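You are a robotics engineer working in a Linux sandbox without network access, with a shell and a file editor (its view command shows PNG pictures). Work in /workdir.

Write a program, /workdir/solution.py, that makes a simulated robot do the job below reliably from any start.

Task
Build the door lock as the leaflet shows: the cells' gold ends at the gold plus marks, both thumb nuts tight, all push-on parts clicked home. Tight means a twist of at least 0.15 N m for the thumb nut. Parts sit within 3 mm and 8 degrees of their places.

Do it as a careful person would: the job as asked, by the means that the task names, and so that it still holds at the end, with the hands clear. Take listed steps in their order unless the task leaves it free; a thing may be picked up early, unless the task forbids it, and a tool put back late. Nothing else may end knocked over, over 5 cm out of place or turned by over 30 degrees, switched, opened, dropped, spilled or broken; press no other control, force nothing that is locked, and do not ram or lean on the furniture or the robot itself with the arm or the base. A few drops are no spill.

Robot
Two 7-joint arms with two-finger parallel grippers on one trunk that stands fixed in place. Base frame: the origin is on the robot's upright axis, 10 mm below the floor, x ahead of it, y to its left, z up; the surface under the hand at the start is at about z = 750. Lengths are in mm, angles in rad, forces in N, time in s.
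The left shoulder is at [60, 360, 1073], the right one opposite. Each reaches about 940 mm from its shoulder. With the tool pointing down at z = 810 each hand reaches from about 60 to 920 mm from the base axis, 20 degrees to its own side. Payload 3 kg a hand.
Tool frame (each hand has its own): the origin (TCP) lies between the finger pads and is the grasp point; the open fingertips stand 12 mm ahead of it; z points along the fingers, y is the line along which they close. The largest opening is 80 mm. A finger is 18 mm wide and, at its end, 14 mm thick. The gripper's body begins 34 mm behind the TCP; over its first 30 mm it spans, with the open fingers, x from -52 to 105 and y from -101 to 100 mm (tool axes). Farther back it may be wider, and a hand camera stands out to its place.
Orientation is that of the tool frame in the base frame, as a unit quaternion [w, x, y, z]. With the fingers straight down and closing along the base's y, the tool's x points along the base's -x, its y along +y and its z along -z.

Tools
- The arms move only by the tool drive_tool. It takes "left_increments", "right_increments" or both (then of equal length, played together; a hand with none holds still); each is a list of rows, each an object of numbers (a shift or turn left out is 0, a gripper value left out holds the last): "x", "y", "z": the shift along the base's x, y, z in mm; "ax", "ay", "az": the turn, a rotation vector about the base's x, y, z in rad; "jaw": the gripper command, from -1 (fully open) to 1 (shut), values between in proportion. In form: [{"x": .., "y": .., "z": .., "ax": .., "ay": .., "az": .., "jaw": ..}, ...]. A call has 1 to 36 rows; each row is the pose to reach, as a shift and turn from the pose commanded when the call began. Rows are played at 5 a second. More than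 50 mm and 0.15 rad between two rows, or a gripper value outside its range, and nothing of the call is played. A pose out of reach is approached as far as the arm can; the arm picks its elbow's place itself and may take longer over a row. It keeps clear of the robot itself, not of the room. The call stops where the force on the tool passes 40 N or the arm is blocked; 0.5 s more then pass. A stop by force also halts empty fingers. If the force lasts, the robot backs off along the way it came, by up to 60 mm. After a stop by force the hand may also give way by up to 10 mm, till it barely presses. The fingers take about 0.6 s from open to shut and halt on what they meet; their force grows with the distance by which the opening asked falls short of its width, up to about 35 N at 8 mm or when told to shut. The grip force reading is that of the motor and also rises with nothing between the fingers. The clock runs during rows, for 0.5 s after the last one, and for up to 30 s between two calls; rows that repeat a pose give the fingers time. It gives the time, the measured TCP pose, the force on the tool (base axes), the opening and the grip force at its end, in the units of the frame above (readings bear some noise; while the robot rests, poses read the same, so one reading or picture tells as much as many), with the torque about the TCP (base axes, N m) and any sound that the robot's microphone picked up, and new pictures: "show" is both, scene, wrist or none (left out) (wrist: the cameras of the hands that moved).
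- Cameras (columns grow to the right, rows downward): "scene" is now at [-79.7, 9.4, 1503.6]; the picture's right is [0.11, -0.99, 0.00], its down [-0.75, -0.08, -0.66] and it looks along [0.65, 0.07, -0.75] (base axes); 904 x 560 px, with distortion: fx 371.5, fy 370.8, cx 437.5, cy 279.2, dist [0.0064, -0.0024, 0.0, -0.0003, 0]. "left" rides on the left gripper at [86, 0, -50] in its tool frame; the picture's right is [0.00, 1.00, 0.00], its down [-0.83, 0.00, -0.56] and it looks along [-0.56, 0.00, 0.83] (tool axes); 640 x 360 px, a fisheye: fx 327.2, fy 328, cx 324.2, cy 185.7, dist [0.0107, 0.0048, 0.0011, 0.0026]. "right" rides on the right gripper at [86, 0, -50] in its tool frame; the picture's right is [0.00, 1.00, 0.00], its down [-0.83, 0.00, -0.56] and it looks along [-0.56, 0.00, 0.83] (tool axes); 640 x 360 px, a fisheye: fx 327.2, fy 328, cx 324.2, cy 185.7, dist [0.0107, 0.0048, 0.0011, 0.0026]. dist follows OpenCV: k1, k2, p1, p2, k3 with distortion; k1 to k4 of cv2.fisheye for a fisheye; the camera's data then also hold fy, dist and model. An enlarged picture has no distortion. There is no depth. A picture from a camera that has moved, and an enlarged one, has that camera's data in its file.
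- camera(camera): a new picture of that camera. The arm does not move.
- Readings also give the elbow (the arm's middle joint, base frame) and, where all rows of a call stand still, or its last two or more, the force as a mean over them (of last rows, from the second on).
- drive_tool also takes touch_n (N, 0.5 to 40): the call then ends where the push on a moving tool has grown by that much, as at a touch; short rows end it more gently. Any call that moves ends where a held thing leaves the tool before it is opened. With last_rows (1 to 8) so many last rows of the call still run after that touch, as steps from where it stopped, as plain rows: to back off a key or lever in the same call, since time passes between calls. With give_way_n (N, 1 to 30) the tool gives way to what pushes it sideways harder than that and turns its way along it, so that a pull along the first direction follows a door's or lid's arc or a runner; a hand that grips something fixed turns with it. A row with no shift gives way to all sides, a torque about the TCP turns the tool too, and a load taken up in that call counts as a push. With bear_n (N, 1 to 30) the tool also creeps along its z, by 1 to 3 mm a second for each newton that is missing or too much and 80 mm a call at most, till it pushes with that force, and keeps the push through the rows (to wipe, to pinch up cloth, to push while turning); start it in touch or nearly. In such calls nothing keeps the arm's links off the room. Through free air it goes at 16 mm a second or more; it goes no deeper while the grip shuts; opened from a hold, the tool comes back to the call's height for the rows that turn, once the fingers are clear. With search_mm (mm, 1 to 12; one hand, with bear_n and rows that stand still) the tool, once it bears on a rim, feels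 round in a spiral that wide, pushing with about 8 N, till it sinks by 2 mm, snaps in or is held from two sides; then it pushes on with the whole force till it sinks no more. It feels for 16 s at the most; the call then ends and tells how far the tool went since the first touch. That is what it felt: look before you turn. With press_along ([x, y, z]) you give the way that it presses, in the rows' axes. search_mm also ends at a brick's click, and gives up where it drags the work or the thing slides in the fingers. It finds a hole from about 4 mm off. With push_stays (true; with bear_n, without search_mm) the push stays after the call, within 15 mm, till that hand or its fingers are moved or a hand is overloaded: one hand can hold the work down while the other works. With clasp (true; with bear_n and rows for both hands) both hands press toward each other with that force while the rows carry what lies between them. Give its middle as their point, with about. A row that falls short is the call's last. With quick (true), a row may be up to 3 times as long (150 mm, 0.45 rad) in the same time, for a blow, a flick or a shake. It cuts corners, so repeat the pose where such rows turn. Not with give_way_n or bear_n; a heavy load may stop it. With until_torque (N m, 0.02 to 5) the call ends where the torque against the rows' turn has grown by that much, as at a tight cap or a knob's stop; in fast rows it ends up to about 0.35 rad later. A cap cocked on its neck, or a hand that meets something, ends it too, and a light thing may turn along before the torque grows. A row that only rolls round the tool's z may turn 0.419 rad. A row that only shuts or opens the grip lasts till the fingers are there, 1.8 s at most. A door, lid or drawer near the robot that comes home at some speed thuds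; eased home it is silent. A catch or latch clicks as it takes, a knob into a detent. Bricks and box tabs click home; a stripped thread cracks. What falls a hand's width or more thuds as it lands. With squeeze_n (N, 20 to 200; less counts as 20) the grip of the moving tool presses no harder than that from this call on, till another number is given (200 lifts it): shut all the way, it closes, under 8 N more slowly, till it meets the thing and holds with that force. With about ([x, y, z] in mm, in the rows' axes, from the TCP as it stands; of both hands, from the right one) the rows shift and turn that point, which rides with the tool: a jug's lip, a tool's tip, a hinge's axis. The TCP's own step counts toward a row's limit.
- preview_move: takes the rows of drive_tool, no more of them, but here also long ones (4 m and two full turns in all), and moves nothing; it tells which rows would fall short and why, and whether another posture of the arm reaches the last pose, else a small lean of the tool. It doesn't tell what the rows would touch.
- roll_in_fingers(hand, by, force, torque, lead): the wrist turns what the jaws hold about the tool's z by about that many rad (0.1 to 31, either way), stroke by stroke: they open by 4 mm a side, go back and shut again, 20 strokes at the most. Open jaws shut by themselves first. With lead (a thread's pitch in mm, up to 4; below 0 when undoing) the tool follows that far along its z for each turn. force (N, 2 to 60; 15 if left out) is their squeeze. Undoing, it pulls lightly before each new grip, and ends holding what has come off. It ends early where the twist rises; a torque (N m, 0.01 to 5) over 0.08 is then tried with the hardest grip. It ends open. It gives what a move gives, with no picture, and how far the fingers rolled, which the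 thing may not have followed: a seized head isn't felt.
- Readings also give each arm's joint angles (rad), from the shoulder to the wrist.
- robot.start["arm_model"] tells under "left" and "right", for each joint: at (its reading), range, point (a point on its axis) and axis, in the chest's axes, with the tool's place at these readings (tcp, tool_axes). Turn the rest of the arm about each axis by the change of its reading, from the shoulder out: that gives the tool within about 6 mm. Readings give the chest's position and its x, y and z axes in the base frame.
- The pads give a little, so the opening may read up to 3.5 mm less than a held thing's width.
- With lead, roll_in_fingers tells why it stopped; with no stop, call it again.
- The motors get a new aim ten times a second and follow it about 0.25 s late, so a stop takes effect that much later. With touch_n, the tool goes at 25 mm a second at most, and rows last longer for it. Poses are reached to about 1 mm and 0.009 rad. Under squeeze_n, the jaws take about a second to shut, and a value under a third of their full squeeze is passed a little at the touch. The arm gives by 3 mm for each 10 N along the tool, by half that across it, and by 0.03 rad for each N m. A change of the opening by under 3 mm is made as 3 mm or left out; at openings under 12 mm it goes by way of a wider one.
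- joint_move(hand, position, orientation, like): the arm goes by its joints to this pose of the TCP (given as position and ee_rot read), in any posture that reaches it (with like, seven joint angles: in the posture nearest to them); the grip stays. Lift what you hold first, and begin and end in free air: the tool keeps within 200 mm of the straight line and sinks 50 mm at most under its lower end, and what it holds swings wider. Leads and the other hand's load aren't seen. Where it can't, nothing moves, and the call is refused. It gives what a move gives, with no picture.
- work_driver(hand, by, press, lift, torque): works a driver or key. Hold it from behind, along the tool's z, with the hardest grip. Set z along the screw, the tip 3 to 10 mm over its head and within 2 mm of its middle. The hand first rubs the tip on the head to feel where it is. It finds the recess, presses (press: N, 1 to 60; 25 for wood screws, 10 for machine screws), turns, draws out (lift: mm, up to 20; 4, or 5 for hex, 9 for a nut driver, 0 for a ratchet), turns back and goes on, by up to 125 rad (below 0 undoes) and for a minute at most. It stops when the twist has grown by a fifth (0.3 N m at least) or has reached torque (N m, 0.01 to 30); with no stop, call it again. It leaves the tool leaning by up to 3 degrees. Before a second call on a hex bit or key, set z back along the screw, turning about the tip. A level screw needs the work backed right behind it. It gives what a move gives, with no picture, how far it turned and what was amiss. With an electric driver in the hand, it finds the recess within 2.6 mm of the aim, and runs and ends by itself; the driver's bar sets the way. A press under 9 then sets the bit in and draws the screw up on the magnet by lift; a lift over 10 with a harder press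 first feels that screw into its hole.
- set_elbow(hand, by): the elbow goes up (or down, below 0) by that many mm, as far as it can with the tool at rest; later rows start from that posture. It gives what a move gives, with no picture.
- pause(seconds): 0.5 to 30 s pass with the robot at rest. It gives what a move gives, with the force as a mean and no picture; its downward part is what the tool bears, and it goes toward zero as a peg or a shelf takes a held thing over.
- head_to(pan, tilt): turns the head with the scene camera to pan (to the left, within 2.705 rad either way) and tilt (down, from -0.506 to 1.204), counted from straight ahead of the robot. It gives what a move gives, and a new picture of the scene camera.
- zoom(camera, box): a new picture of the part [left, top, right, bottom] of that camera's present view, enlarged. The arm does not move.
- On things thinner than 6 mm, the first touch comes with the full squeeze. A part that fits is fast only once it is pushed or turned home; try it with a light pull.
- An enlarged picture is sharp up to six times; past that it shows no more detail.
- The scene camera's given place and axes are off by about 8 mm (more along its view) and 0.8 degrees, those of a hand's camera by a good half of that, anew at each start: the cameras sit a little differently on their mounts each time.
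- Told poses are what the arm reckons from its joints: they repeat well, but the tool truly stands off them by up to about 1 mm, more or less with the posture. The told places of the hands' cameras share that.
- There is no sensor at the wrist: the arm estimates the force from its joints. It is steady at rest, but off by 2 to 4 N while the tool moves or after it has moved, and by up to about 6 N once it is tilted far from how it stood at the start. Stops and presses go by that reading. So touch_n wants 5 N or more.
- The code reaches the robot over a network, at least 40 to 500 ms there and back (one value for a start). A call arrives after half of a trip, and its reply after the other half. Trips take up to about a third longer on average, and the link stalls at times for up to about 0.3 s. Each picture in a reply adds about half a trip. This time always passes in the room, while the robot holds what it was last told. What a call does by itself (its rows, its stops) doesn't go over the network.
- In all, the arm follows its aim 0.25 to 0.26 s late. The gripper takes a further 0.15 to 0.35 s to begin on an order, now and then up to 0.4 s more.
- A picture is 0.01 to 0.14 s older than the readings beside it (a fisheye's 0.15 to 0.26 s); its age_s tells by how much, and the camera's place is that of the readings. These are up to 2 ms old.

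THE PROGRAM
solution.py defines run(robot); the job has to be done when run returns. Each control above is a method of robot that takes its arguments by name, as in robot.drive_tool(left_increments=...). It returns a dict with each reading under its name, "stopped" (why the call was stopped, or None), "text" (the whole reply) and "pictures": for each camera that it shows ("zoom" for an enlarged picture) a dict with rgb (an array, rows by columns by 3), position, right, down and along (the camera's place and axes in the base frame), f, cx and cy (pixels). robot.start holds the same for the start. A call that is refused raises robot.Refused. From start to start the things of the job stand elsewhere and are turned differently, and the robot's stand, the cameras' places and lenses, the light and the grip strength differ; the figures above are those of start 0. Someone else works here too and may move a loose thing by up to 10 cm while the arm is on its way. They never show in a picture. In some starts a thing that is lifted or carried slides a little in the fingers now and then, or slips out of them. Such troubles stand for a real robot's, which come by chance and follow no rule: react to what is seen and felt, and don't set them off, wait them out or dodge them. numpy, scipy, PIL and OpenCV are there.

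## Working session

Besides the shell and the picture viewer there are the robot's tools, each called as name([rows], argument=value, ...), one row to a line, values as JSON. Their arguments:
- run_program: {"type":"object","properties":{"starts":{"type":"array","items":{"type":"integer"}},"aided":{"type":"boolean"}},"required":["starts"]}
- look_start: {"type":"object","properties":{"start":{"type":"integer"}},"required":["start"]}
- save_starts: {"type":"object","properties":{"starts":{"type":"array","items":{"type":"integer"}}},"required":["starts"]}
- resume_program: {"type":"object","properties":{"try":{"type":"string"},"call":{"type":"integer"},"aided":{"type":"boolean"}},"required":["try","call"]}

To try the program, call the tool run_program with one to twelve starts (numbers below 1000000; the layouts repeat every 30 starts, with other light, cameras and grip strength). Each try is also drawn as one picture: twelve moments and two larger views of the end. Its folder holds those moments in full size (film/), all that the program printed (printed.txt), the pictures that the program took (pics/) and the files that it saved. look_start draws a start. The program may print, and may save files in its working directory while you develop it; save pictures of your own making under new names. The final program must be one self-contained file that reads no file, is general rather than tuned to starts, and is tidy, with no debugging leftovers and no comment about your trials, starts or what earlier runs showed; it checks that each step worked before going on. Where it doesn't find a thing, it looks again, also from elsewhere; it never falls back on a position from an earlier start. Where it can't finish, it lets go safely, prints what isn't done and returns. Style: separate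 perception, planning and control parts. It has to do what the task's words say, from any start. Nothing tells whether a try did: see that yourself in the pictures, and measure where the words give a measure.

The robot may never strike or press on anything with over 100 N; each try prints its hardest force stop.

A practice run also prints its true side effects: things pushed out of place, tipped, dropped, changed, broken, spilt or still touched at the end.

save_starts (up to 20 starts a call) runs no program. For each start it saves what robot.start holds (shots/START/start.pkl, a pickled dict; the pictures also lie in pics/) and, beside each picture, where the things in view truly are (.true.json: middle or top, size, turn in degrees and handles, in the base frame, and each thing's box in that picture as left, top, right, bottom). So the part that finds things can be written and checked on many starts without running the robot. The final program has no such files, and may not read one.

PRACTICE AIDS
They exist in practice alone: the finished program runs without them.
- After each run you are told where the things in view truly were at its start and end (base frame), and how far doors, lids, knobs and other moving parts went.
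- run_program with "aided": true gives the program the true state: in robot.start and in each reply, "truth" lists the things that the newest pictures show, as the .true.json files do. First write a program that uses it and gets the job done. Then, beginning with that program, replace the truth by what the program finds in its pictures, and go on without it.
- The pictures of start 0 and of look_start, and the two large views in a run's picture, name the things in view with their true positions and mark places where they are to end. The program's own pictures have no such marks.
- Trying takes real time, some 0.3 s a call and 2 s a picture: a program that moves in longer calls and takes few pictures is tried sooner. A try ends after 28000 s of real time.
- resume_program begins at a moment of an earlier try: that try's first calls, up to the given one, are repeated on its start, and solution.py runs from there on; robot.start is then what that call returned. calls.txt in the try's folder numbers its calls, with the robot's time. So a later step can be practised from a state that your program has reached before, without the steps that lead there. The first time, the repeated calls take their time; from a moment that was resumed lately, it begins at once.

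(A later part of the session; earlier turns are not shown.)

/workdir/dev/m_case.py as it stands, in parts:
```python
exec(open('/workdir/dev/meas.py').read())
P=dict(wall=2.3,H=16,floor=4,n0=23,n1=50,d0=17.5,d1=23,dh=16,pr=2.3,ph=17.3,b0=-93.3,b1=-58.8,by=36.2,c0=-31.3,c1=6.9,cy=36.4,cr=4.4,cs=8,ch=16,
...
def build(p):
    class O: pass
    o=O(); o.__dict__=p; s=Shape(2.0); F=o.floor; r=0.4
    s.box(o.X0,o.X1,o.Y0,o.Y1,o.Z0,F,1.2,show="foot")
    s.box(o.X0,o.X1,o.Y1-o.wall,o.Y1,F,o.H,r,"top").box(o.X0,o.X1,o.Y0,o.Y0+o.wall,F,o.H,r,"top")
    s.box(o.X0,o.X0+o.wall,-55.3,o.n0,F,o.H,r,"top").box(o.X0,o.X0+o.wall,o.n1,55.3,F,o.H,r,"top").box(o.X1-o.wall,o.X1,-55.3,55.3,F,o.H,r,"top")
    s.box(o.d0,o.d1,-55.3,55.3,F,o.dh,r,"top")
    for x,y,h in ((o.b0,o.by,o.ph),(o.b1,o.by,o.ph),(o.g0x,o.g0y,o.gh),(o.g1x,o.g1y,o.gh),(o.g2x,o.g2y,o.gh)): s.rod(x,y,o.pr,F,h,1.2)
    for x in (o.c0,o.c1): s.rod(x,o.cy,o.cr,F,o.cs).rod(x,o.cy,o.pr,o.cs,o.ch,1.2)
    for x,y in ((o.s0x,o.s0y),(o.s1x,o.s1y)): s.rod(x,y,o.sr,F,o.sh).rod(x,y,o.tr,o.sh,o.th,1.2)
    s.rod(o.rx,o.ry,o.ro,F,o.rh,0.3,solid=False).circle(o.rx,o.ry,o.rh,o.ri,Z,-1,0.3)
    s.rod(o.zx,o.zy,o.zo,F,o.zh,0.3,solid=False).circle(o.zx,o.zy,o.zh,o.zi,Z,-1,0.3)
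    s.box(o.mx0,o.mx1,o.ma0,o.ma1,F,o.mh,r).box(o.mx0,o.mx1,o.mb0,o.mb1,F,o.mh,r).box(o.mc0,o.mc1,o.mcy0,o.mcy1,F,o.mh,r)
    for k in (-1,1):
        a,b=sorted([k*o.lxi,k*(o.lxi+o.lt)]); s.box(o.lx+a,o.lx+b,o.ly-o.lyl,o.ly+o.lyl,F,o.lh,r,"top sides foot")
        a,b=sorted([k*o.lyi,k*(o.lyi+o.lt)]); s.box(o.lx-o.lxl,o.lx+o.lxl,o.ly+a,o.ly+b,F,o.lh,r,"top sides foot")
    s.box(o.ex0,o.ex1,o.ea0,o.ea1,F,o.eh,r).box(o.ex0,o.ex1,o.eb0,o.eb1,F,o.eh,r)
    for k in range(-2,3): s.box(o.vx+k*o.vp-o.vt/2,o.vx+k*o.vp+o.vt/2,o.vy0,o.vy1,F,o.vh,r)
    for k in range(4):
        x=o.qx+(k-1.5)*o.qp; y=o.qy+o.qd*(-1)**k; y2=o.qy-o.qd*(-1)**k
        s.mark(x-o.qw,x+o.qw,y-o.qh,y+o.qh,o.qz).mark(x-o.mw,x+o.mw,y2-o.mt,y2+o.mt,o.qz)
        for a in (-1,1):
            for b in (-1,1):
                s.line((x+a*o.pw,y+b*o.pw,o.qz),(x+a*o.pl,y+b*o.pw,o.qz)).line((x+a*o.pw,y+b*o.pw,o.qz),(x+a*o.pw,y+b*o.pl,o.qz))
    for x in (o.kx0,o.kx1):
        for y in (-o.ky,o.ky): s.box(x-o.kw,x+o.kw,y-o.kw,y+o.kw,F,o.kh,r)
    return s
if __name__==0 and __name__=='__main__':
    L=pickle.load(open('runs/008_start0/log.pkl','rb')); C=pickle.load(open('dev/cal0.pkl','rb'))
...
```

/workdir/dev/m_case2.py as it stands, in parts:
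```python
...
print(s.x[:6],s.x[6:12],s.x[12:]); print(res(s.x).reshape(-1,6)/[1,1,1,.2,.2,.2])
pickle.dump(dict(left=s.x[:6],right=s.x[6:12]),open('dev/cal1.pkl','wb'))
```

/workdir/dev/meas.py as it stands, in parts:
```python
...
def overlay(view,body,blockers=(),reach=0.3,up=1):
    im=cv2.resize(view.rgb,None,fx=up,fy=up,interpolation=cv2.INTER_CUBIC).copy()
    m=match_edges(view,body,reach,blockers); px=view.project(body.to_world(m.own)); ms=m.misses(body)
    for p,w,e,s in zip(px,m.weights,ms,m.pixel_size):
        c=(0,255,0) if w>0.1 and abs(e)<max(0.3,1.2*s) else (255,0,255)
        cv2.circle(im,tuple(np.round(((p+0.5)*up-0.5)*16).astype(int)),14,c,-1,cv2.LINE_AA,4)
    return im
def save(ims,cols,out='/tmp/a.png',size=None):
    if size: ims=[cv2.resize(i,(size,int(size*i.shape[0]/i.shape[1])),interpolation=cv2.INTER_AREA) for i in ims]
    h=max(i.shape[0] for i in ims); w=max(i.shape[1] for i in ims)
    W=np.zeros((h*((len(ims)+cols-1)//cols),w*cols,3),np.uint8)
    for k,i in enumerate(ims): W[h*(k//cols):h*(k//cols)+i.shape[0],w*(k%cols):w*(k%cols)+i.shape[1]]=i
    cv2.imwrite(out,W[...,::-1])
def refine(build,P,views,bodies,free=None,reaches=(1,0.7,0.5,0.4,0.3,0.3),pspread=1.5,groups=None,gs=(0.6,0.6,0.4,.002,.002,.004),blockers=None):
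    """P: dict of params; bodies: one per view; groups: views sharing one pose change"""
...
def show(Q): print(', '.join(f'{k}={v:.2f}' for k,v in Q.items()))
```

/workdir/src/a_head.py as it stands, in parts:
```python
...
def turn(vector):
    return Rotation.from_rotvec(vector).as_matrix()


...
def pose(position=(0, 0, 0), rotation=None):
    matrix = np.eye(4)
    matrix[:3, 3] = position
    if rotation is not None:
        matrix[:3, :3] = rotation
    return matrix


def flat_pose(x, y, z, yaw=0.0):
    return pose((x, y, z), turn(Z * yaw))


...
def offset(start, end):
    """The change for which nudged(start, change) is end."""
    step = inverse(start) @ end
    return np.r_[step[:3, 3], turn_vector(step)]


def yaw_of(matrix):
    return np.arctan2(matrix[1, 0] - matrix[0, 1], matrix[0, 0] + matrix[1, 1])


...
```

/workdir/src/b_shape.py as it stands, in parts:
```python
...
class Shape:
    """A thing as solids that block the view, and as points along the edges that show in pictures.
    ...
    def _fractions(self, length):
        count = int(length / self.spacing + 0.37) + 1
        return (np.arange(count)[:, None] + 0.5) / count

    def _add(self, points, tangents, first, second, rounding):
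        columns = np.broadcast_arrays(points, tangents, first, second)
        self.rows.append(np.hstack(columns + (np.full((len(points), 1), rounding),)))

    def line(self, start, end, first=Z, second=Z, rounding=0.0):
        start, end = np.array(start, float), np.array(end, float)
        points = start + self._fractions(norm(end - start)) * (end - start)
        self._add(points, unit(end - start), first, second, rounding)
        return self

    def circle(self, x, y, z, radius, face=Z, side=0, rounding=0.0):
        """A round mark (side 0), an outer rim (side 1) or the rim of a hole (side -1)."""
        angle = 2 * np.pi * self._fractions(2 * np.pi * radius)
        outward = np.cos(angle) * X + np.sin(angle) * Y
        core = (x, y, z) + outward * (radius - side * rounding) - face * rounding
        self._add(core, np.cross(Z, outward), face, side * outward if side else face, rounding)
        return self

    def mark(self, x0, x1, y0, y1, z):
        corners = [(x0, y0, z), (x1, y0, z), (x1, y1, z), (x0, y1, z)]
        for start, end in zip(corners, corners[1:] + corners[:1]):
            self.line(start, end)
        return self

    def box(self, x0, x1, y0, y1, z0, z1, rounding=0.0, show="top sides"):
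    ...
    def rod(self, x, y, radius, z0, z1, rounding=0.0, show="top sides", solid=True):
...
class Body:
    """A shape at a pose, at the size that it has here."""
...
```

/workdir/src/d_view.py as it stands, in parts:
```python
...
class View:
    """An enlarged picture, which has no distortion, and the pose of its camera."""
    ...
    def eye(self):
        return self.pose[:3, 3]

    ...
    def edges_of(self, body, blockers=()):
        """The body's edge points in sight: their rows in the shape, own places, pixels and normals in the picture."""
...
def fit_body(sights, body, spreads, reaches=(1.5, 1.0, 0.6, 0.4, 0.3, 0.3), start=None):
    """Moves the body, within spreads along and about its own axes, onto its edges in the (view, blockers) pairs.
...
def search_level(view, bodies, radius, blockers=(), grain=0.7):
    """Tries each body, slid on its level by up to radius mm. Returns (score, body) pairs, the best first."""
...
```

```bash
cd /workdir && export OMP_NUM_THREADS=1
cat > dev/m_parts.py << 'EOF'
exec(open('/workdir/dev/meas.py').read())
class O:
    def __init__(s,p): s.__dict__=p
def bolt(p):
    o=O(p); s=Shape(1.0)
    s.box(o.x0,o.x1,-o.w,o.w,0,o.h,0.4,"top sides foot").box(o.lx-o.ll,o.lx+o.ll,-o.lw,o.lw,o.h,o.lh,0.5)
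    s.line((o.gx,-o.w,o.h),(o.gx,o.w,o.h))
    for k in (-1,1): s.circle(k*o.hx,0,o.h,o.hr,Z,-1,0.2)
    return s
def board(p):
    o=O(p); s=Shape(1.0)
    s.box(-o.l,o.l,-o.w,o.w,0,o.h,0.3,"top foot").box(o.cx-o.cl,o.cx+o.cl,-o.cw,o.cw,o.h,o.ch,0.6,"top sides foot").box(o.kx0,o.kx1,o.ky0,o.ky1,o.h,o.kh,0.4,"top sides foot")
    for k in (-1,1):
        s.circle(k*o.hx,0,o.h,o.hr,Z,-1,0.2)
        for i in range(4): s.mark(o.px+i*o.pp-o.pl,o.px+i*o.pp+o.pl,k*o.py-o.pw,k*o.py+o.pw,o.h)
    return s
def gear(n):
    def f(p):
        o=O(p); s=Shape(0.8); s.gear(n,o.root,o.tip,o.rw,o.tw,o.h).rod(0,0,o.hub,o.h,o.H,0.8)
        if 'hole' in p: s.circle(0,0,o.H,o.hole,Z,-1)
        else: s.rod(0,0,o.r2,o.H,o.H2,0.3).rod(0,0,o.r3,o.H2,o.H3,1.2)
        return s
    return f
def motor(p):
    o=O(p); s=Shape(1.0)
    s.box(o.c0,o.c1,-o.cw,o.cw,o.cz,o.ch,1.2,"top sides foot").box(o.c1-1,o.x1,-o.w,o.w,0,o.h,3.2,"top sides foot")
    for a,b in ((o.w0,o.w1),(o.w1,o.w0)): s.line((a,0,o.wz),(b,0,o.wz),0*Z,0*Z,o.wr)
    return s
def rodm(r,extra=None):
    def f(p):
        o=O(p); s=Shape(0.8); s.rod(0,0,o.r,p.get('z0',0),o.h,r,"top sides foot")
        if 'hole' in p: s.circle(0,0,o.h,o.hole)
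        return s
    return f
def relay(p):
    o=O(p); return Shape(0.8).box(-o.l,o.l,-o.w,o.w,0,o.h,1.0,"top sides foot")
def cover(p):
    o=O(p); s=Shape(1.5); s.box(o.x0,o.x1,-o.w,o.w,0,o.h,0.4,"top sides foot").box(o.hx-o.hl,o.hx+o.hl,o.hy-o.hw,o.hy+o.hw,o.h,o.hh,1.3,"top sides foot")
    if 'bl' in p:
        s.mark(o.hx-o.bl,o.hx+o.bl,o.hy-o.bw,o.hy+o.bw,o.hh)
        for k in 'abcd': s.circle(p[k+'x'],p[k+'y'],o.h,p[k+'r'])
    return s
def cell(p):
    o=O(p); s=Shape(1.0); s.rod(0,0,o.r,-o.l,o.l,0.8,"top sides foot").circle(0,0,-o.l,o.mr,-Z); 
    a=2*np.pi*s._fractions(44); out=np.cos(a)*X+np.sin(a)*Y; s._add(out*o.r+Z*o.g,np.cross(Z,out),out,out,0)
    return s
LY=pose((0,0,0),turn(Y*np.pi/2))
PARTS=dict(
 bolt=(bolt,dict(x0=-39.7,x1=30.3,w=11,h=11,lx=0,ll=7.5,lw=5.5,lh=19,gx=-32,hx=17.06,hr=3.2),(707,404),None),
 board=(board,dict(l=25,w=14,h=1.8,cx=0,cl=7.5,cw=6,ch=12,kx0=-22.5,kx1=-4.5,ky0=-13,ky1=-9,kh=5.5,hx=19.06,hr=3.2,px=5,pp=5,pl=1.2,py=11,pw=1.8),(526,430),None),
 black=(gear(32),dict(root=18.8,tip=21.2,rw=2.6,tw=1.2,h=6,hub=6.2,H=19,r2=5,H2=26,r3=3.8,H3=37.5),(807,176),32),
 white=(gear(22),dict(root=12.2,tip=14.6,rw=2.6,tw=1.2,h=6,hub=6.1,H=19,hole=2.8),(685,266),22),
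 yellow=(gear(16),dict(root=8.2,tip=10.5,rw=2.3,tw=1.2,h=6,hub=5.6,H=19,hole=2.8),(790,269),16),
 motor=(motor,dict(c0=-12,c1=-9,cw=10,cz=0,ch=15.5,x1=12,w=10,h=15.5,w0=14,w1=28,wz=7.8,wr=3.8),(514,277),None),
 sensor=(rodm(1.5),dict(r=6,z0=-8.7,h=8.7),(747,346),2),
 button=(rodm(1.2),dict(r=9.5,z0=3,h=13),(695,-96),0),
 buzzer=(rodm(1.2),dict(r=9.5,h=16,hole=6),(752,-362),0),
 knob=(rodm(0.8),dict(r=16.6,h=16),(541,-398),0),
 nut=(rodm(0.5),dict(r=10.8,z0=2,h=12,hole=2.9),(524,-30),0),
 relay=(relay,dict(l=12,w=9,h=18),(577,-133),2),
 cover=(cover,dict(x0=-62.5,x1=62.5,w=57.5,h=14,hx=-2,hy=-22,hl=20,hw=7,hh=25,bl=17,bw=3.5,ax=-47.6,ay=-42.9,ar=3.4,bx=48.7,by=8.3,br=3.4,cx=-15.6,cy=-1.75,cr=6,dx=30,dy=36,dr=4.5),(788,0),None),
 batcover=(cover,dict(x0=-42,x1=42,w=57.5,h=14,hx=0,hy=0,hl=18,hw=6.5,hh=24),(800,-160),2),
 cells=(cell,dict(r=7,l=24.5,mr=5,g=10),(677,-214),None),
)
if __name__=='__main__':
    L=pickle.load(open('runs/006_start0/log.pkl','rb'))+pickle.load(open('runs/007_start0/log.pkl','rb')); C=pickle.load(open('dev/cal1.pkl','rb'))
    import os
    R=pickle.load(open('dev/parts_fit.pkl','rb')) if os.path.exists('dev/parts_fit.pkl') else {}
    ims=[]
    for name in sys.argv[1:]:
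        build,P,xy,sym=PARTS[name]; V=[View(e['pic'],C[e['hand']]) for e in L if e['tag']==name]
        sh=build(P); up={'sensor':6,'cells':11}.get(name,0)*.938; base=LY if up else np.eye(4)
        per=2*np.pi/(sym or 1); yaws=[0] if sym==0 else np.arange(0,per,min(0.05,per/8))
        if name=='cells': yaws=np.arange(-.2,.2,.03)
        def one(v,z):
            return search_level(v,[Body(sh,flat_pose(*xy,z+up,a)@base,.938) for a in yaws],25 if 'cover' in name else 8)[0]
        sc,b=one(V[0],749.4)
        b,_=fit_body([(V[0],())],b,(2,2,2,.003,.003,.05) if not up else (1,2,2,.05,.003,.003),(2,1.5,1,.7,.5))
        b,sup=fit_body([(v,()) for v in V],b,(2,2,2,.003,.003,.05) if not up else (1,2,2,.05,.003,.003),(2,1.5,1,.7,.5))
        b.pose[2,3]=749.4+up
        gs=(.5,.5,.25,.002,.002,.006) if not up else (.25,.5,.5,.006,.002,.002)
        Q,BB,d=refine(build,P,V,[b]*len(V),reaches=(2,1.5,1.2,1,.8,.6,.5,.4,.3,.3,.2,.2),gs=gs,pspread=2.5)
        print(name,round(sc,2),round(sup,2),BB[0].pose[:3,3],np.degrees(yaw_of(BB[0].pose)),'dz',d[:,2 if not up else 0]); show(Q); R[name]=(Q,[b.pose for b in BB])
        for i in (0,2):
            im=overlay(V[i],BB[i],reach=0.2); px=V[i].edges_of(BB[i])[2]; c=(px.min(0)+px.max(0))/2; h=(px.max(0)-px.min(0)).max()*0.56
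            im=cv2.getRectSubPix(im,(int(2*h),)*2,tuple(map(float,c))); ims.append(im)
    pickle.dump(R,open('dev/parts_fit.pkl','wb'))
    save(ims,4,size=400)
EOF
time python3 dev/m_parts.py bolt board black white yellow motor sensor relay
```

```text
bolt 0.61 0.69 [707.913 408.206 749.448] 75.59465319966202 dz [ 0.048 -0.09   0.2    0.07 ]
x0=-39.98, x1=29.98, w=11.51, h=10.37, lx=-0.07, ll=7.77, lw=5.90, lh=18.96, gx=-32.40, hx=16.94, hr=3.04
board 0.61 0.64 [525.866 429.633 749.395] 5.243133971640739 dz [-0.005 -0.097 -0.044 -0.008]
l=24.91, w=14.03, h=1.95, cx=-0.01, cl=7.89, cw=6.98, ch=12.45, kx0=-21.90, kx1=-4.01, ky0=-13.11, ky1=-8.39, kh=6.09, hx=18.95, hr=3.20, px=4.30, pp=5.01, pl=1.08, py=10.49, pw=1.83
black 0.24 0.36 [806.457 176.293 749.422] 0.18442449923044077 dz [ 0.027 -0.156  0.119  0.058]
root=19.40, tip=22.25, rw=3.46, tw=1.43, h=5.84, hub=6.73, H=19.32, r2=5.47, H2=25.92, r3=3.93, H3=36.60
white 0.31 0.35 [680.664 266.974 749.425] 4.525379204864129 dz [ 0.024 -0.01   0.028 -0.041]
root=12.26, tip=13.61, rw=2.69, tw=1.70, h=5.91, hub=6.55, H=19.39, hole=1.74
yellow 0.31 0.33 [785.934 270.354 749.447] 19.659864591607263 dz [ 0.047 -0.01   0.027 -0.054]
root=8.20, tip=10.18, rw=2.28, tw=2.55, h=6.35, hub=6.30, H=18.53, hole=2.37
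motor 0.47 0.65 [516.779 282.961 749.393] -116.7200317231283 dz [-0.007  0.004 -0.076  0.08 ]
c0=-12.72, c1=-9.00, cw=9.91, cz=0.60, ch=15.47, x1=11.84, w=9.41, h=16.39, w0=14.00, w1=28.00, wz=7.45, wr=3.84
sensor 0.65 0.64 [746.328 346.043 755.01 ] 156.63306822712235 dz [0.018 0.133 0.06  0.049]
r=5.98, z0=-8.49, h=8.99
relay 0.67 0.69 [ 581.65  -133.659  749.367] 169.79726390653605 dz [-0.034 -0.007 -0.135 -0.089]
l=12.31, w=9.32, h=16.69
real	0m8.861s
user	0m8.534s
sys	0m0.231s
```

View /tmp/a.png

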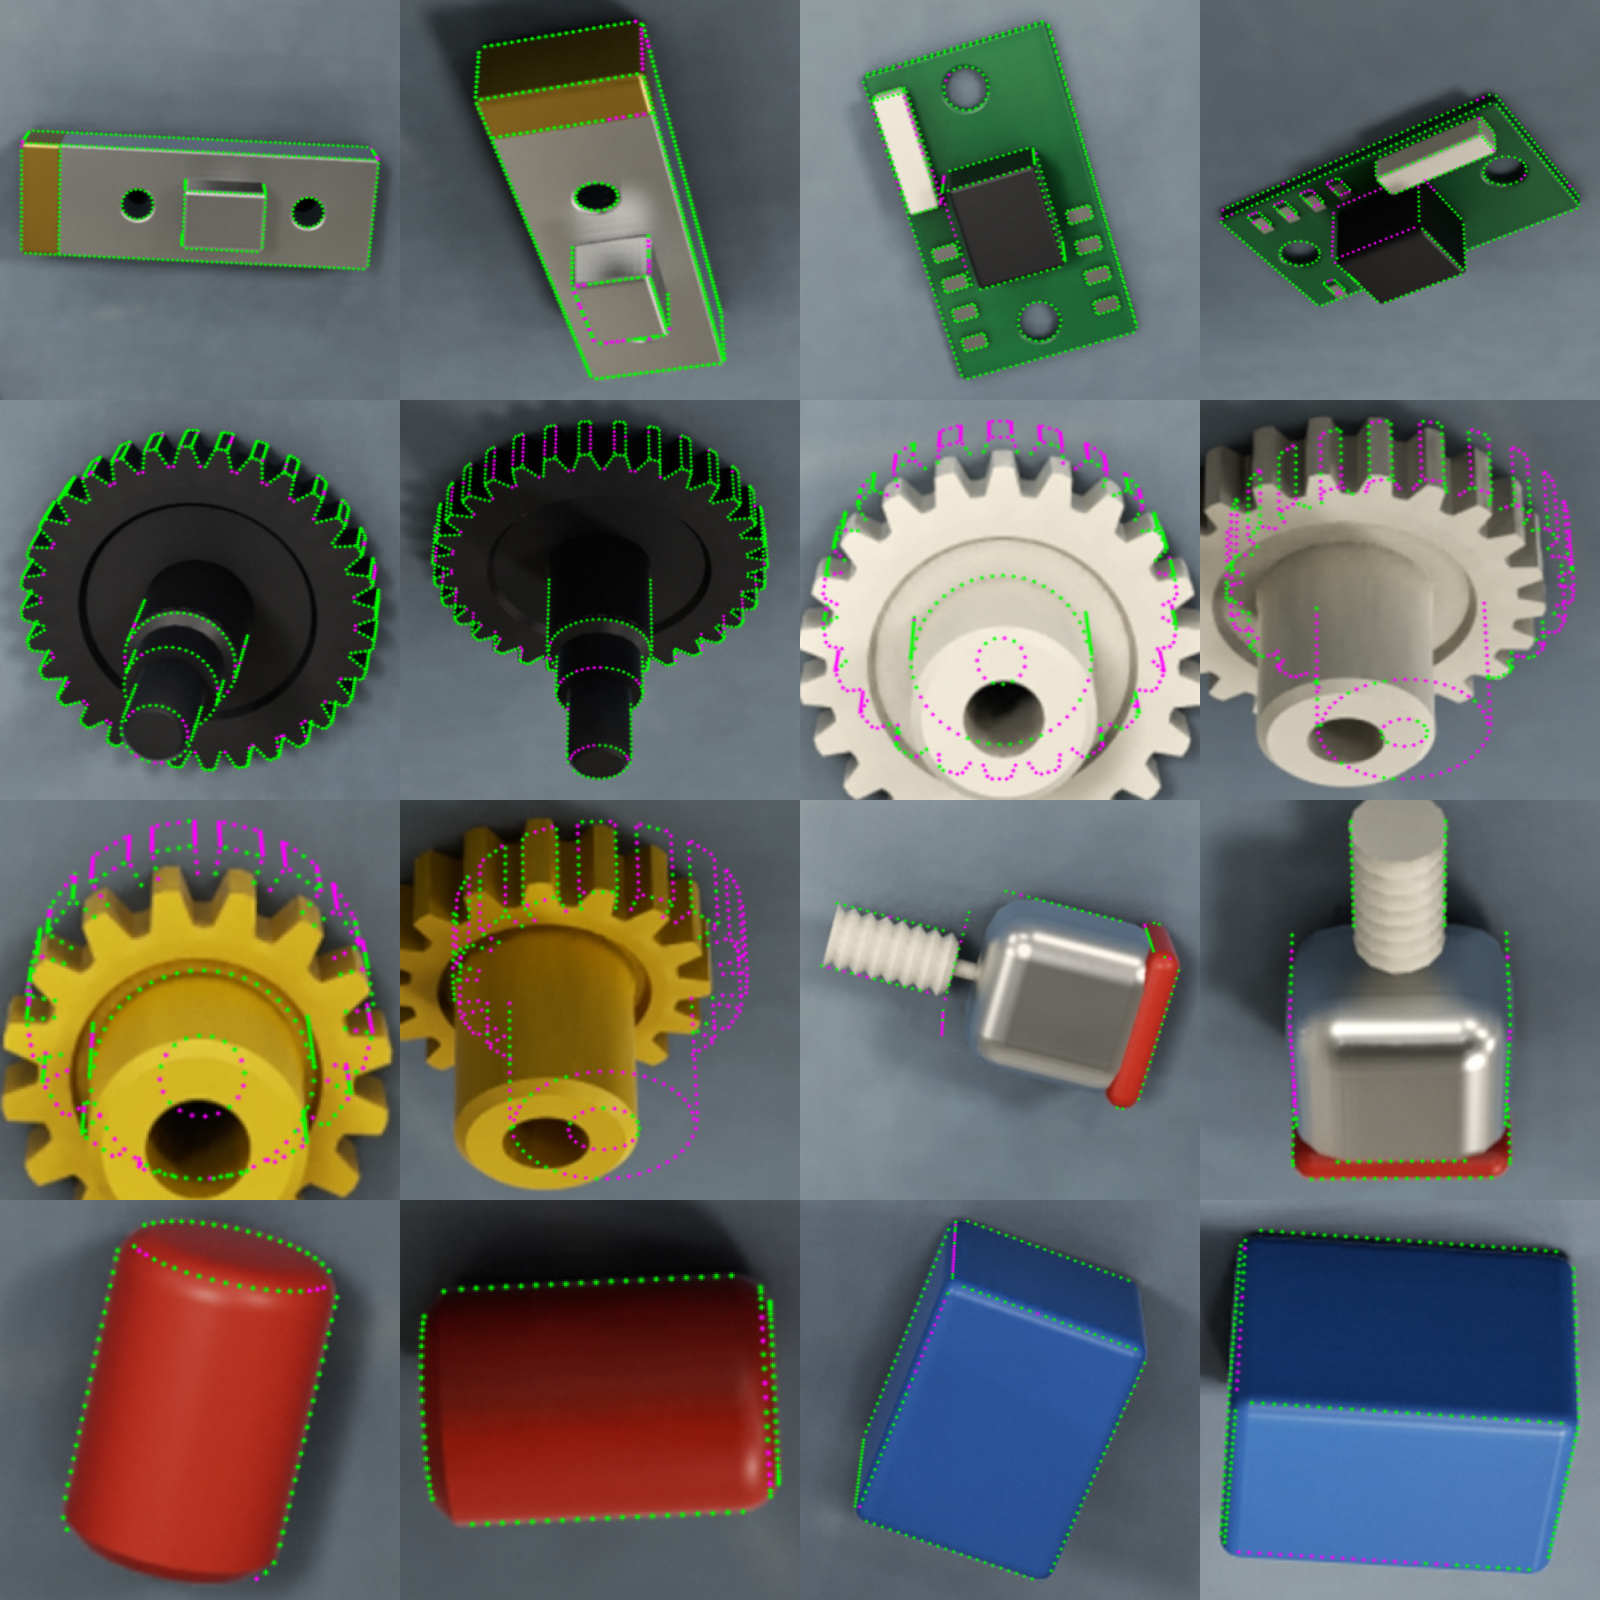

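```bash
cd /workdir && export OMP_NUM_THREADS=1 && sed -i 's/root=12.2,tip=14.6,rw=2.6,tw=1.2,h=6,hub=6.1,H=19,hole=2.8/root=12.8,tip=15.5,rw=3,tw=1.3,h=6,hub=6.7,H=19,hole=3/; s/root=8.2,tip=10.5,rw=2.3,tw=1.2,h=6,hub=5.6,H=19,hole=2.8/root=8.6,tip=11.3,rw=2.7,tw=1.2,h=6,hub=6,H=19,hole=3/; s/25 if .cover. in name else 8/25 if "cover" in name else 8 if sym in (None,0,2) else 2/' dev/m_parts.py && time python3 dev/m_parts.py white yellow button buzzer knob nut cover batcover cells
```

```text
white 0.42 0.49 [684.802 266.324 749.506] 4.51538852675175 dz [ 0.104 -0.051  0.12   0.109]
root=12.88, tip=15.76, rw=3.14, tw=1.57, h=5.93, hub=6.70, H=18.95, hole=2.91
yellow 0.37 0.42 [788.236 269.657 749.406] 19.77670934435458 dz [ 0.006  0.233  0.034 -0.013]
root=8.70, tip=11.53, rw=2.92, tw=1.59, h=5.98, hub=6.17, H=18.98, hole=2.91
button 0.59 0.51 [701.162 -97.616 749.404] -0.5098373990993657 dz [ 0.004  0.038  0.    -0.049]
r=9.50, z0=2.31, h=13.03
buzzer 0.71 0.33 [ 755.956 -364.39   749.405] 0.5325931703427397 dz [ 0.004  0.097 -0.042 -0.028]
r=9.50, h=17.00, hole=6.34
knob 0.54 0.58 [ 540.175 -398.748  749.3  ] 0.488053365042797 dz [-0.104 -0.122 -0.041  0.056]
r=15.71, h=16.15
nut 0.63 0.47 [524.647 -30.724 749.21 ] 0.6086640690764187 dz [-0.19  -0.058  0.128  0.099]
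r=10.50, z0=1.45, h=10.56, hole=2.98
cover 0.55 0.55 [788.454   0.152 749.6  ] -113.56985930494159 dz [ 0.2    0.02   0.042 -0.409]
x0=-62.66, x1=62.62, w=57.62, h=14.67, hx=-2.78, hy=-21.24, hl=19.38, hw=5.78, hh=23.08, bl=16.60, bw=5.84, ax=-47.54, ay=-43.09, ar=3.05, bx=48.49, by=8.00, br=3.09, cx=-15.45, cy=-2.04, cr=6.19, dx=30.55, dy=36.00, dr=4.50
batcover 0.44 0.72 [ 808.736 -152.646  749.281] 176.63541814181286 dz [-0.119 -0.36  -0.08   0.131]
x0=-41.45, x1=42.24, w=57.37, h=14.55, hx=0.24, hy=-0.19, hl=17.55, hw=6.55, hh=23.94
cells 0.59 0.83 [ 676.421 -215.169  759.779] -1.7394947698615482 dz [-0.062  0.246  0.079  0.012]
r=7.09, l=24.48, mr=4.84, g=9.54
real	0m6.694s
user	0m6.568s
sys	0m0.120s
```

View /tmp/a.png

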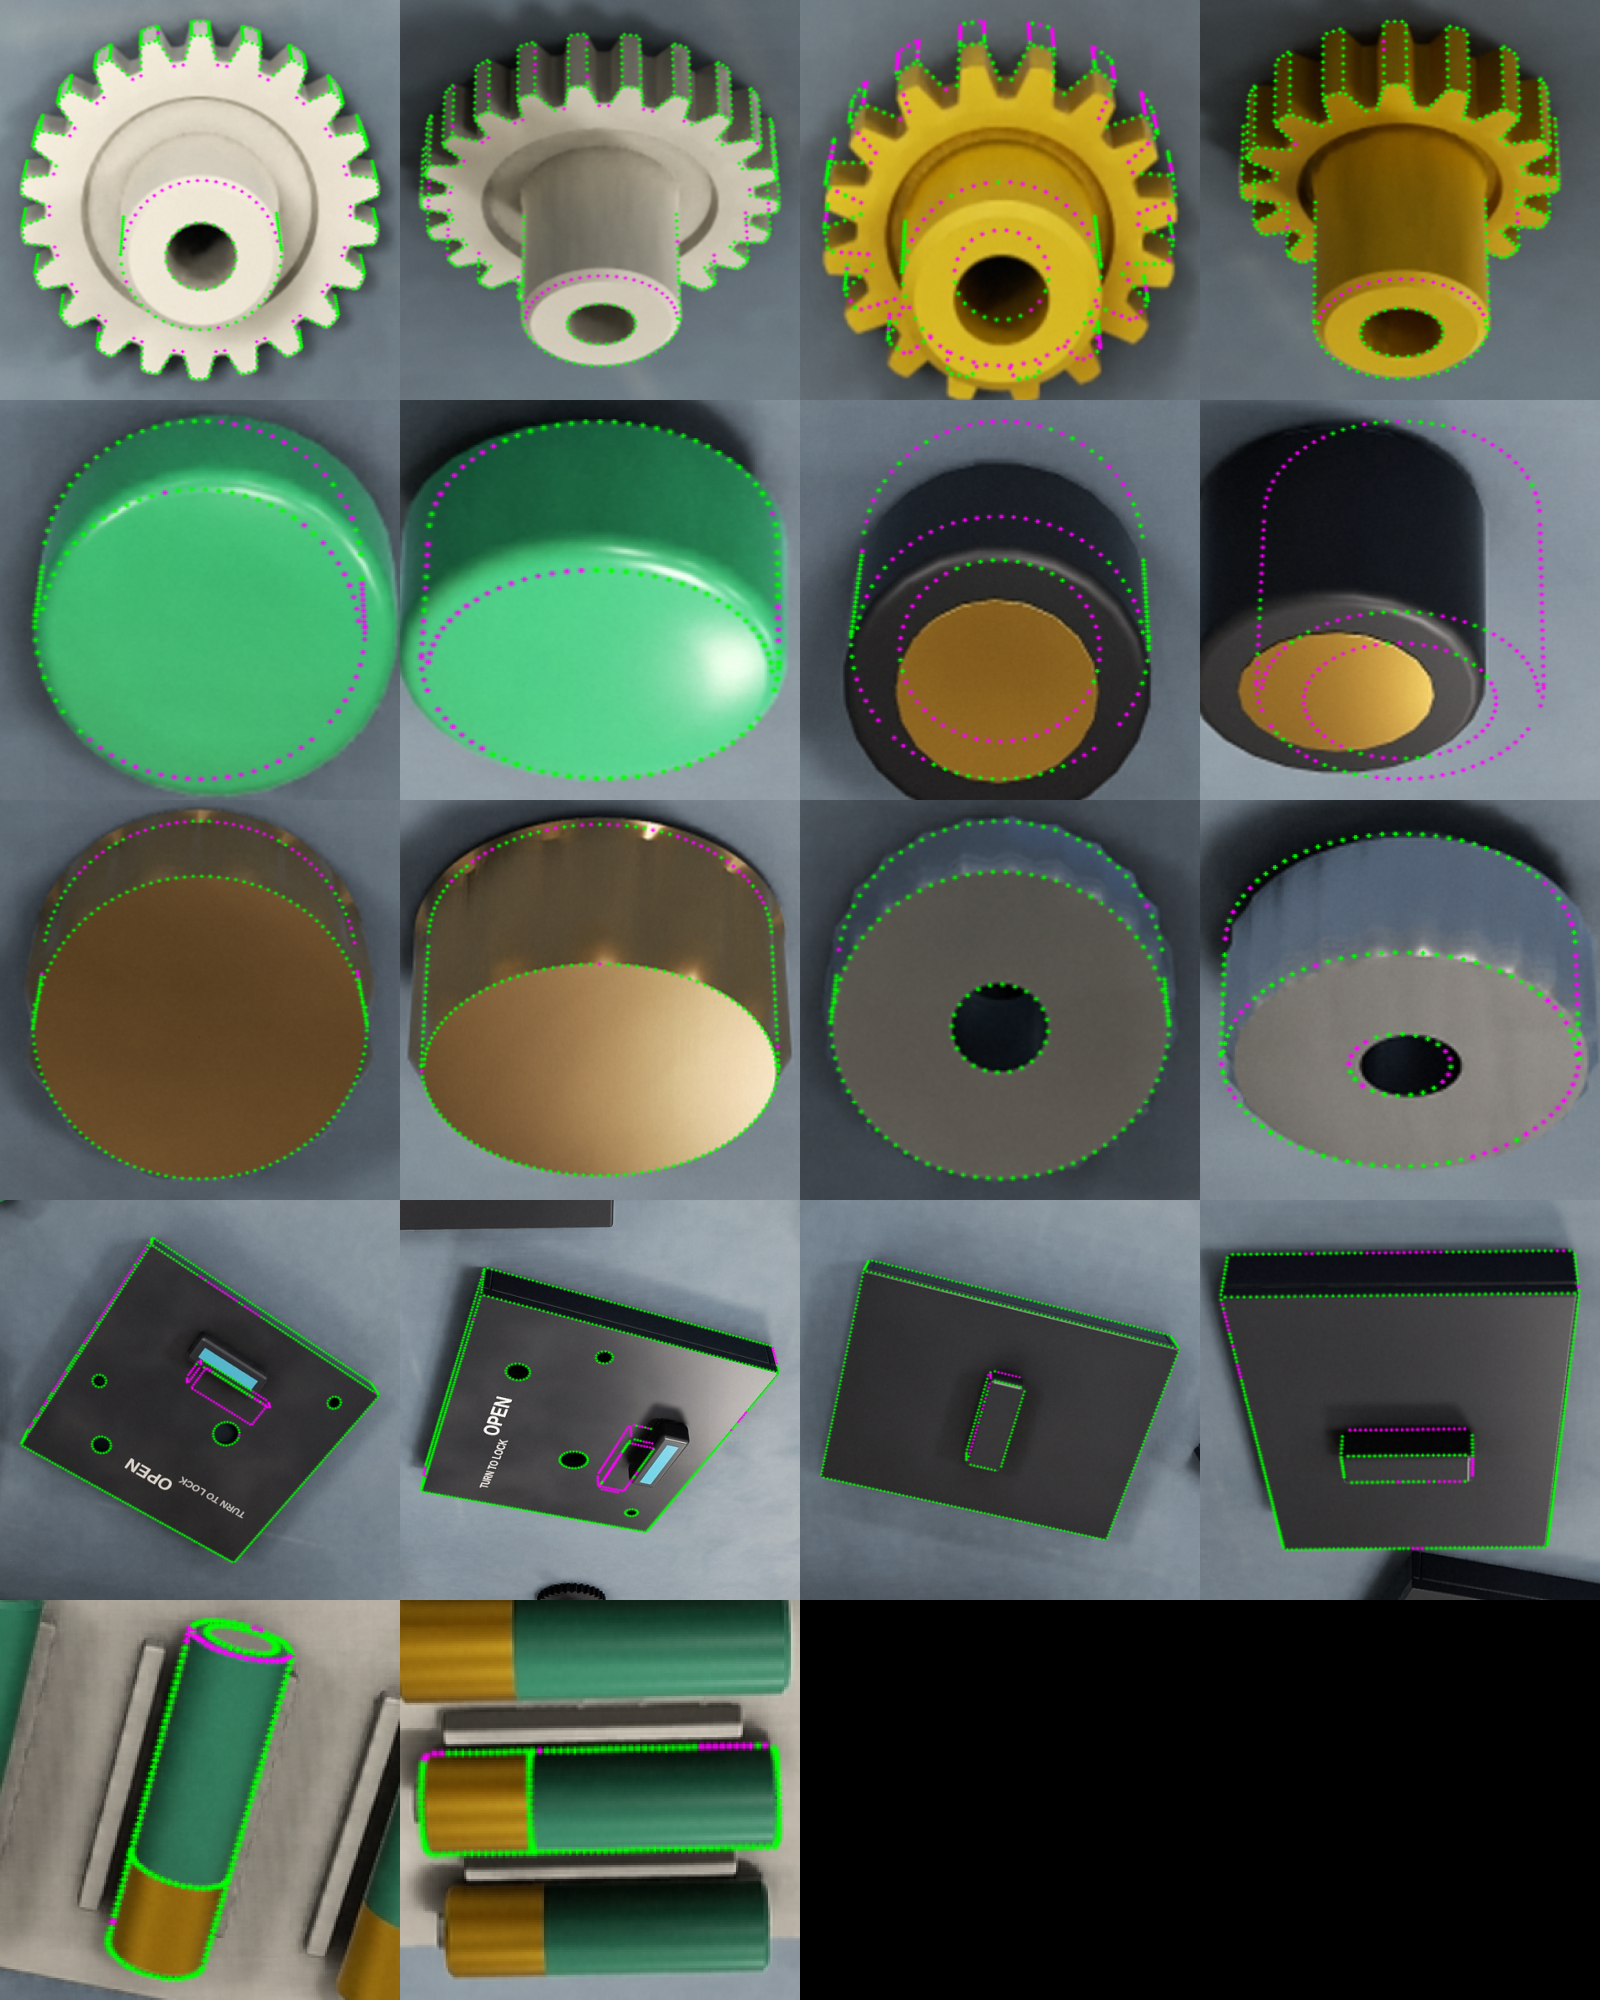

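```bash
cd /workdir && export OMP_NUM_THREADS=1 && python3 - << 'EOF'
s=open('dev/m_parts.py').read()
s=s.replace("dict(r=9.5,z0=3,h=13),(695,-96)","dict(r=10.3,z0=3,h=13),(701.5,-97.3)").replace("dict(r=9.5,h=16,hole=6),(752,-362),0","dict(r=10,h=16,hole=6.6),(758.5,-364.5),0")
s=s.replace("knob=(rodm(0.8),dict(r=16.6,h=16)","knob=(knurl,dict(r=16.8,z0=0.8,z1=15,h=16.2,t=15.7)").replace("nut=(rodm(0.5),dict(r=10.8,z0=2,h=12,hole=2.9)","nut=(knurl,dict(r=11.1,z0=2.3,z1=10.8,h=11.6,t=10.4,hole=3)")
s=s.replace("def relay(p)","""def knurl(p):
    o=O(p); s=Shape(0.8); s.rod(0,0,o.r,o.z0,o.z1,0,"sides foot").circle(0,0,o.h,o.t)
    if 'hole' in p: s.circle(0,0,o.h,o.hole)
    return s
def relay(p)""")
s=s.replace("hx=-2,hy=-22,hl=20,hw=7,hh=25,bl=17,bw=3.5","hx=-2,hy=-31,hl=18.5,hw=7,hh=25,bl=15,bw=4")
s=s.replace("Q,BB,d=refine(build,P,V,[b]*len(V),reaches=(2,1.5,1.2,1,.8,.6,.5,.4,.3,.3,.2,.2),gs=gs,pspread=2.5)","""B0=[search_level(v,[b],2.0,grain=0.3)[0][1] for v in V]
        Q,BB,d=refine(build,P,V,B0,reaches=(1.2,1,.8,.6,.5,.4,.3,.3,.2,.2),gs=gs,pspread=2.5); print(np.array([offset(b.pose,c.pose)[:3] for c in BB]).ravel())""")
s=s.replace("8 if sym in (None,0,2) else 2","8 if sym in (None,2) else 2.5")
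s=s.replace("for i in (0,2):","for i in (0,3):")
open('dev/m_parts.py','w').write(s)
EOF
python3 dev/m_parts.py bolt board black motor sensor relay white batcover cells;  python3 dev/m_parts.py yellow button buzzer knob nut cover
```

```text
[ 0.288 -0.229  0.053 -0.3    0.136 -0.025  0.516 -0.382  0.175 -0.115 -0.504  0.085]
bolt 0.61 0.69 [707.913 408.173 749.454] 75.58962692454054 dz [ 0.053 -0.026  0.175  0.085]
x0=-39.94, x1=30.01, w=11.52, h=10.37, lx=0.14, ll=7.55, lw=5.10, lh=18.94, gx=-32.36, hx=16.92, hr=3.03
[ 0.254  0.048  0.034 -0.497  0.476 -0.031 -0.    -0.108 -0.055 -0.459  0.107 -0.002]
board 0.61 0.64 [525.879 429.645 749.434] 5.217023455096263 dz [ 0.034 -0.031 -0.055 -0.001]
l=24.91, w=14.00, h=1.96, cx=-0.02, cl=7.50, cw=6.99, ch=12.46, kx0=-21.95, kx1=-4.06, ky0=-13.12, ky1=-8.42, kh=6.15, hx=18.92, hr=3.16, px=4.23, pp=5.02, pl=1.07, py=10.50, pw=1.81
[ 1.002  0.449  0.003 -0.667  0.439  0.18   0.768  0.132  0.011  1.137  0.344  0.248]
black 0.24 0.36 [806.444 176.301 749.398] 0.17970620669824733 dz [-0.     0.189  0.01   0.241]
root=19.39, tip=22.22, rw=3.45, tw=1.44, h=5.92, hub=6.71, H=19.40, r2=5.48, H2=25.97, r3=3.92, H3=36.65
[-0.476 -0.183 -0.031 -0.06  -0.498  0.011  0.012  0.018 -0.007  0.509  0.036  0.015]
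motor 0.47 0.65 [516.928 283.065 749.369] -116.69042530585901 dz [-0.03   0.011 -0.007  0.015]
c0=-12.59, c1=-8.96, cw=9.90, cz=0.30, ch=15.32, x1=12.01, w=9.47, h=16.20, w0=14.00, w1=28.00, wz=7.83, wr=3.83
[ 0.001 -0.268  0.552  0.082  0.885  0.525 -0.034  0.452 -0.115 -0.039 -0.379  0.132]
sensor 0.65 0.64 [746.05  346.157 755.027] 156.62956010881902 dz [ 0.001  0.082 -0.034 -0.039]
r=6.00, z0=-8.70, h=8.75
[ 0.828 -0.037  0.01   1.505  0.419  0.117 -0.424  0.868 -0.014  0.775 -1.243  0.125]
relay 0.67 0.69 [ 581.314 -133.744  749.411] 169.7098574798264 dz [ 0.01   0.118 -0.016  0.128]
l=12.24, w=9.21, h=17.41
[ 0.926 -0.236  0.034  0.123 -0.175 -0.048  1.222 -0.114  0.044  1.234 -0.561  0.112]
white 0.42 0.49 [684.84  266.317 749.436] 4.515189032769448 dz [ 0.036 -0.048  0.047  0.115]
root=12.88, tip=15.78, rw=3.15, tw=1.56, h=5.89, hub=6.70, H=18.92, hole=2.91
[ 0.135 -0.302 -0.083  0.518  0.257 -0.294 -0.374  0.794  0.009  0.205 -0.342  0.146]
batcover 0.44 0.72 [ 808.653 -152.642  749.317] 176.63930293830623 dz [-0.083 -0.295  0.009  0.146]
x0=-41.51, x1=42.15, w=57.35, h=14.56, hx=-0.25, hy=-0.19, hl=17.96, hw=6.55, hh=23.94
[-0.059  0.002  0.269 -0.021 -0.232 -1.139  0.075 -0.137 -0.059  0.013  0.084  0.143]
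cells 0.59 0.83 [ 676.39  -215.163  759.776] -1.7396941282175804 dz [-0.059 -0.023  0.075  0.013]
r=7.08, l=24.45, mr=4.81, g=9.58
[ 1.54  -0.887  0.033  0.674 -1.031  0.043  1.28  -1.096  0.028  1.367 -0.643  0.068]
yellow 0.37 0.42 [789.704 269.367 749.435] 19.727469000238624 dz [0.035 0.044 0.031 0.07 ]
root=8.69, tip=11.56, rw=2.90, tw=1.59, h=5.93, hub=6.20, H=18.97, hole=2.92
[-0.655  0.279  0.026 -0.128  0.555 -0.024  0.019 -0.916 -0.014 -0.377  0.352  0.01 ]
button 0.77 0.68 [701.234 -96.711 749.426] 0.35693301513919834 dz [ 0.026 -0.024 -0.014  0.01 ]
r=10.47, z0=3.28, h=12.55
[-0.282  0.003  0.017 -1.155 -0.124 -0.04   0.665 -0.554  0.005 -0.072 -0.094  0.042]
buzzer 0.75 0.72 [ 759.039 -363.972  749.417] 0.9645310883639465 dz [ 0.017 -0.04   0.005  0.042]
r=9.89, h=15.91, hole=6.46
[-0.636 -0.612  0.03  -0.528  0.2   -0.087  0.317 -0.428  0.041 -0.242  0.036  0.008]
knob 0.65 0.7 [ 540.049 -398.783  749.434] -0.42617436680814036 dz [ 0.035 -0.085  0.041  0.01 ]
r=16.88, z0=0.96, z1=15.00, h=16.05, t=15.70
[ 0.059  0.018  0.004  0.042  0.127  0.031  0.04   0.046 -0.002 -0.274 -0.534 -0.021]
nut 0.61 0.74 [524.096 -30.832 749.404] -0.3308084272563963 dz [ 0.004  0.031 -0.002 -0.021]
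r=10.90, z0=3.40, z1=10.80, h=11.60, t=10.32, hole=2.95
[-0.354 -0.292  0.138 -0.396  0.754 -0.181 -0.492  0.292  0.04   0.07  -1.199 -0.405]
cover 0.57 0.55 [788.564   0.379 749.538] -113.57092726267427 dz [ 0.14  -0.175  0.042 -0.411]
x0=-62.41, x1=62.88, w=57.60, h=14.70, hx=-1.75, hy=-31.19, hl=18.10, hw=6.47, hh=25.00, bl=14.75, bw=3.81, ax=-47.32, ay=-43.00, ar=3.06, bx=48.75, by=8.04, br=3.07, cx=-15.21, cy=-1.99, cr=6.18, dx=30.83, dy=36.00, dr=4.49
```

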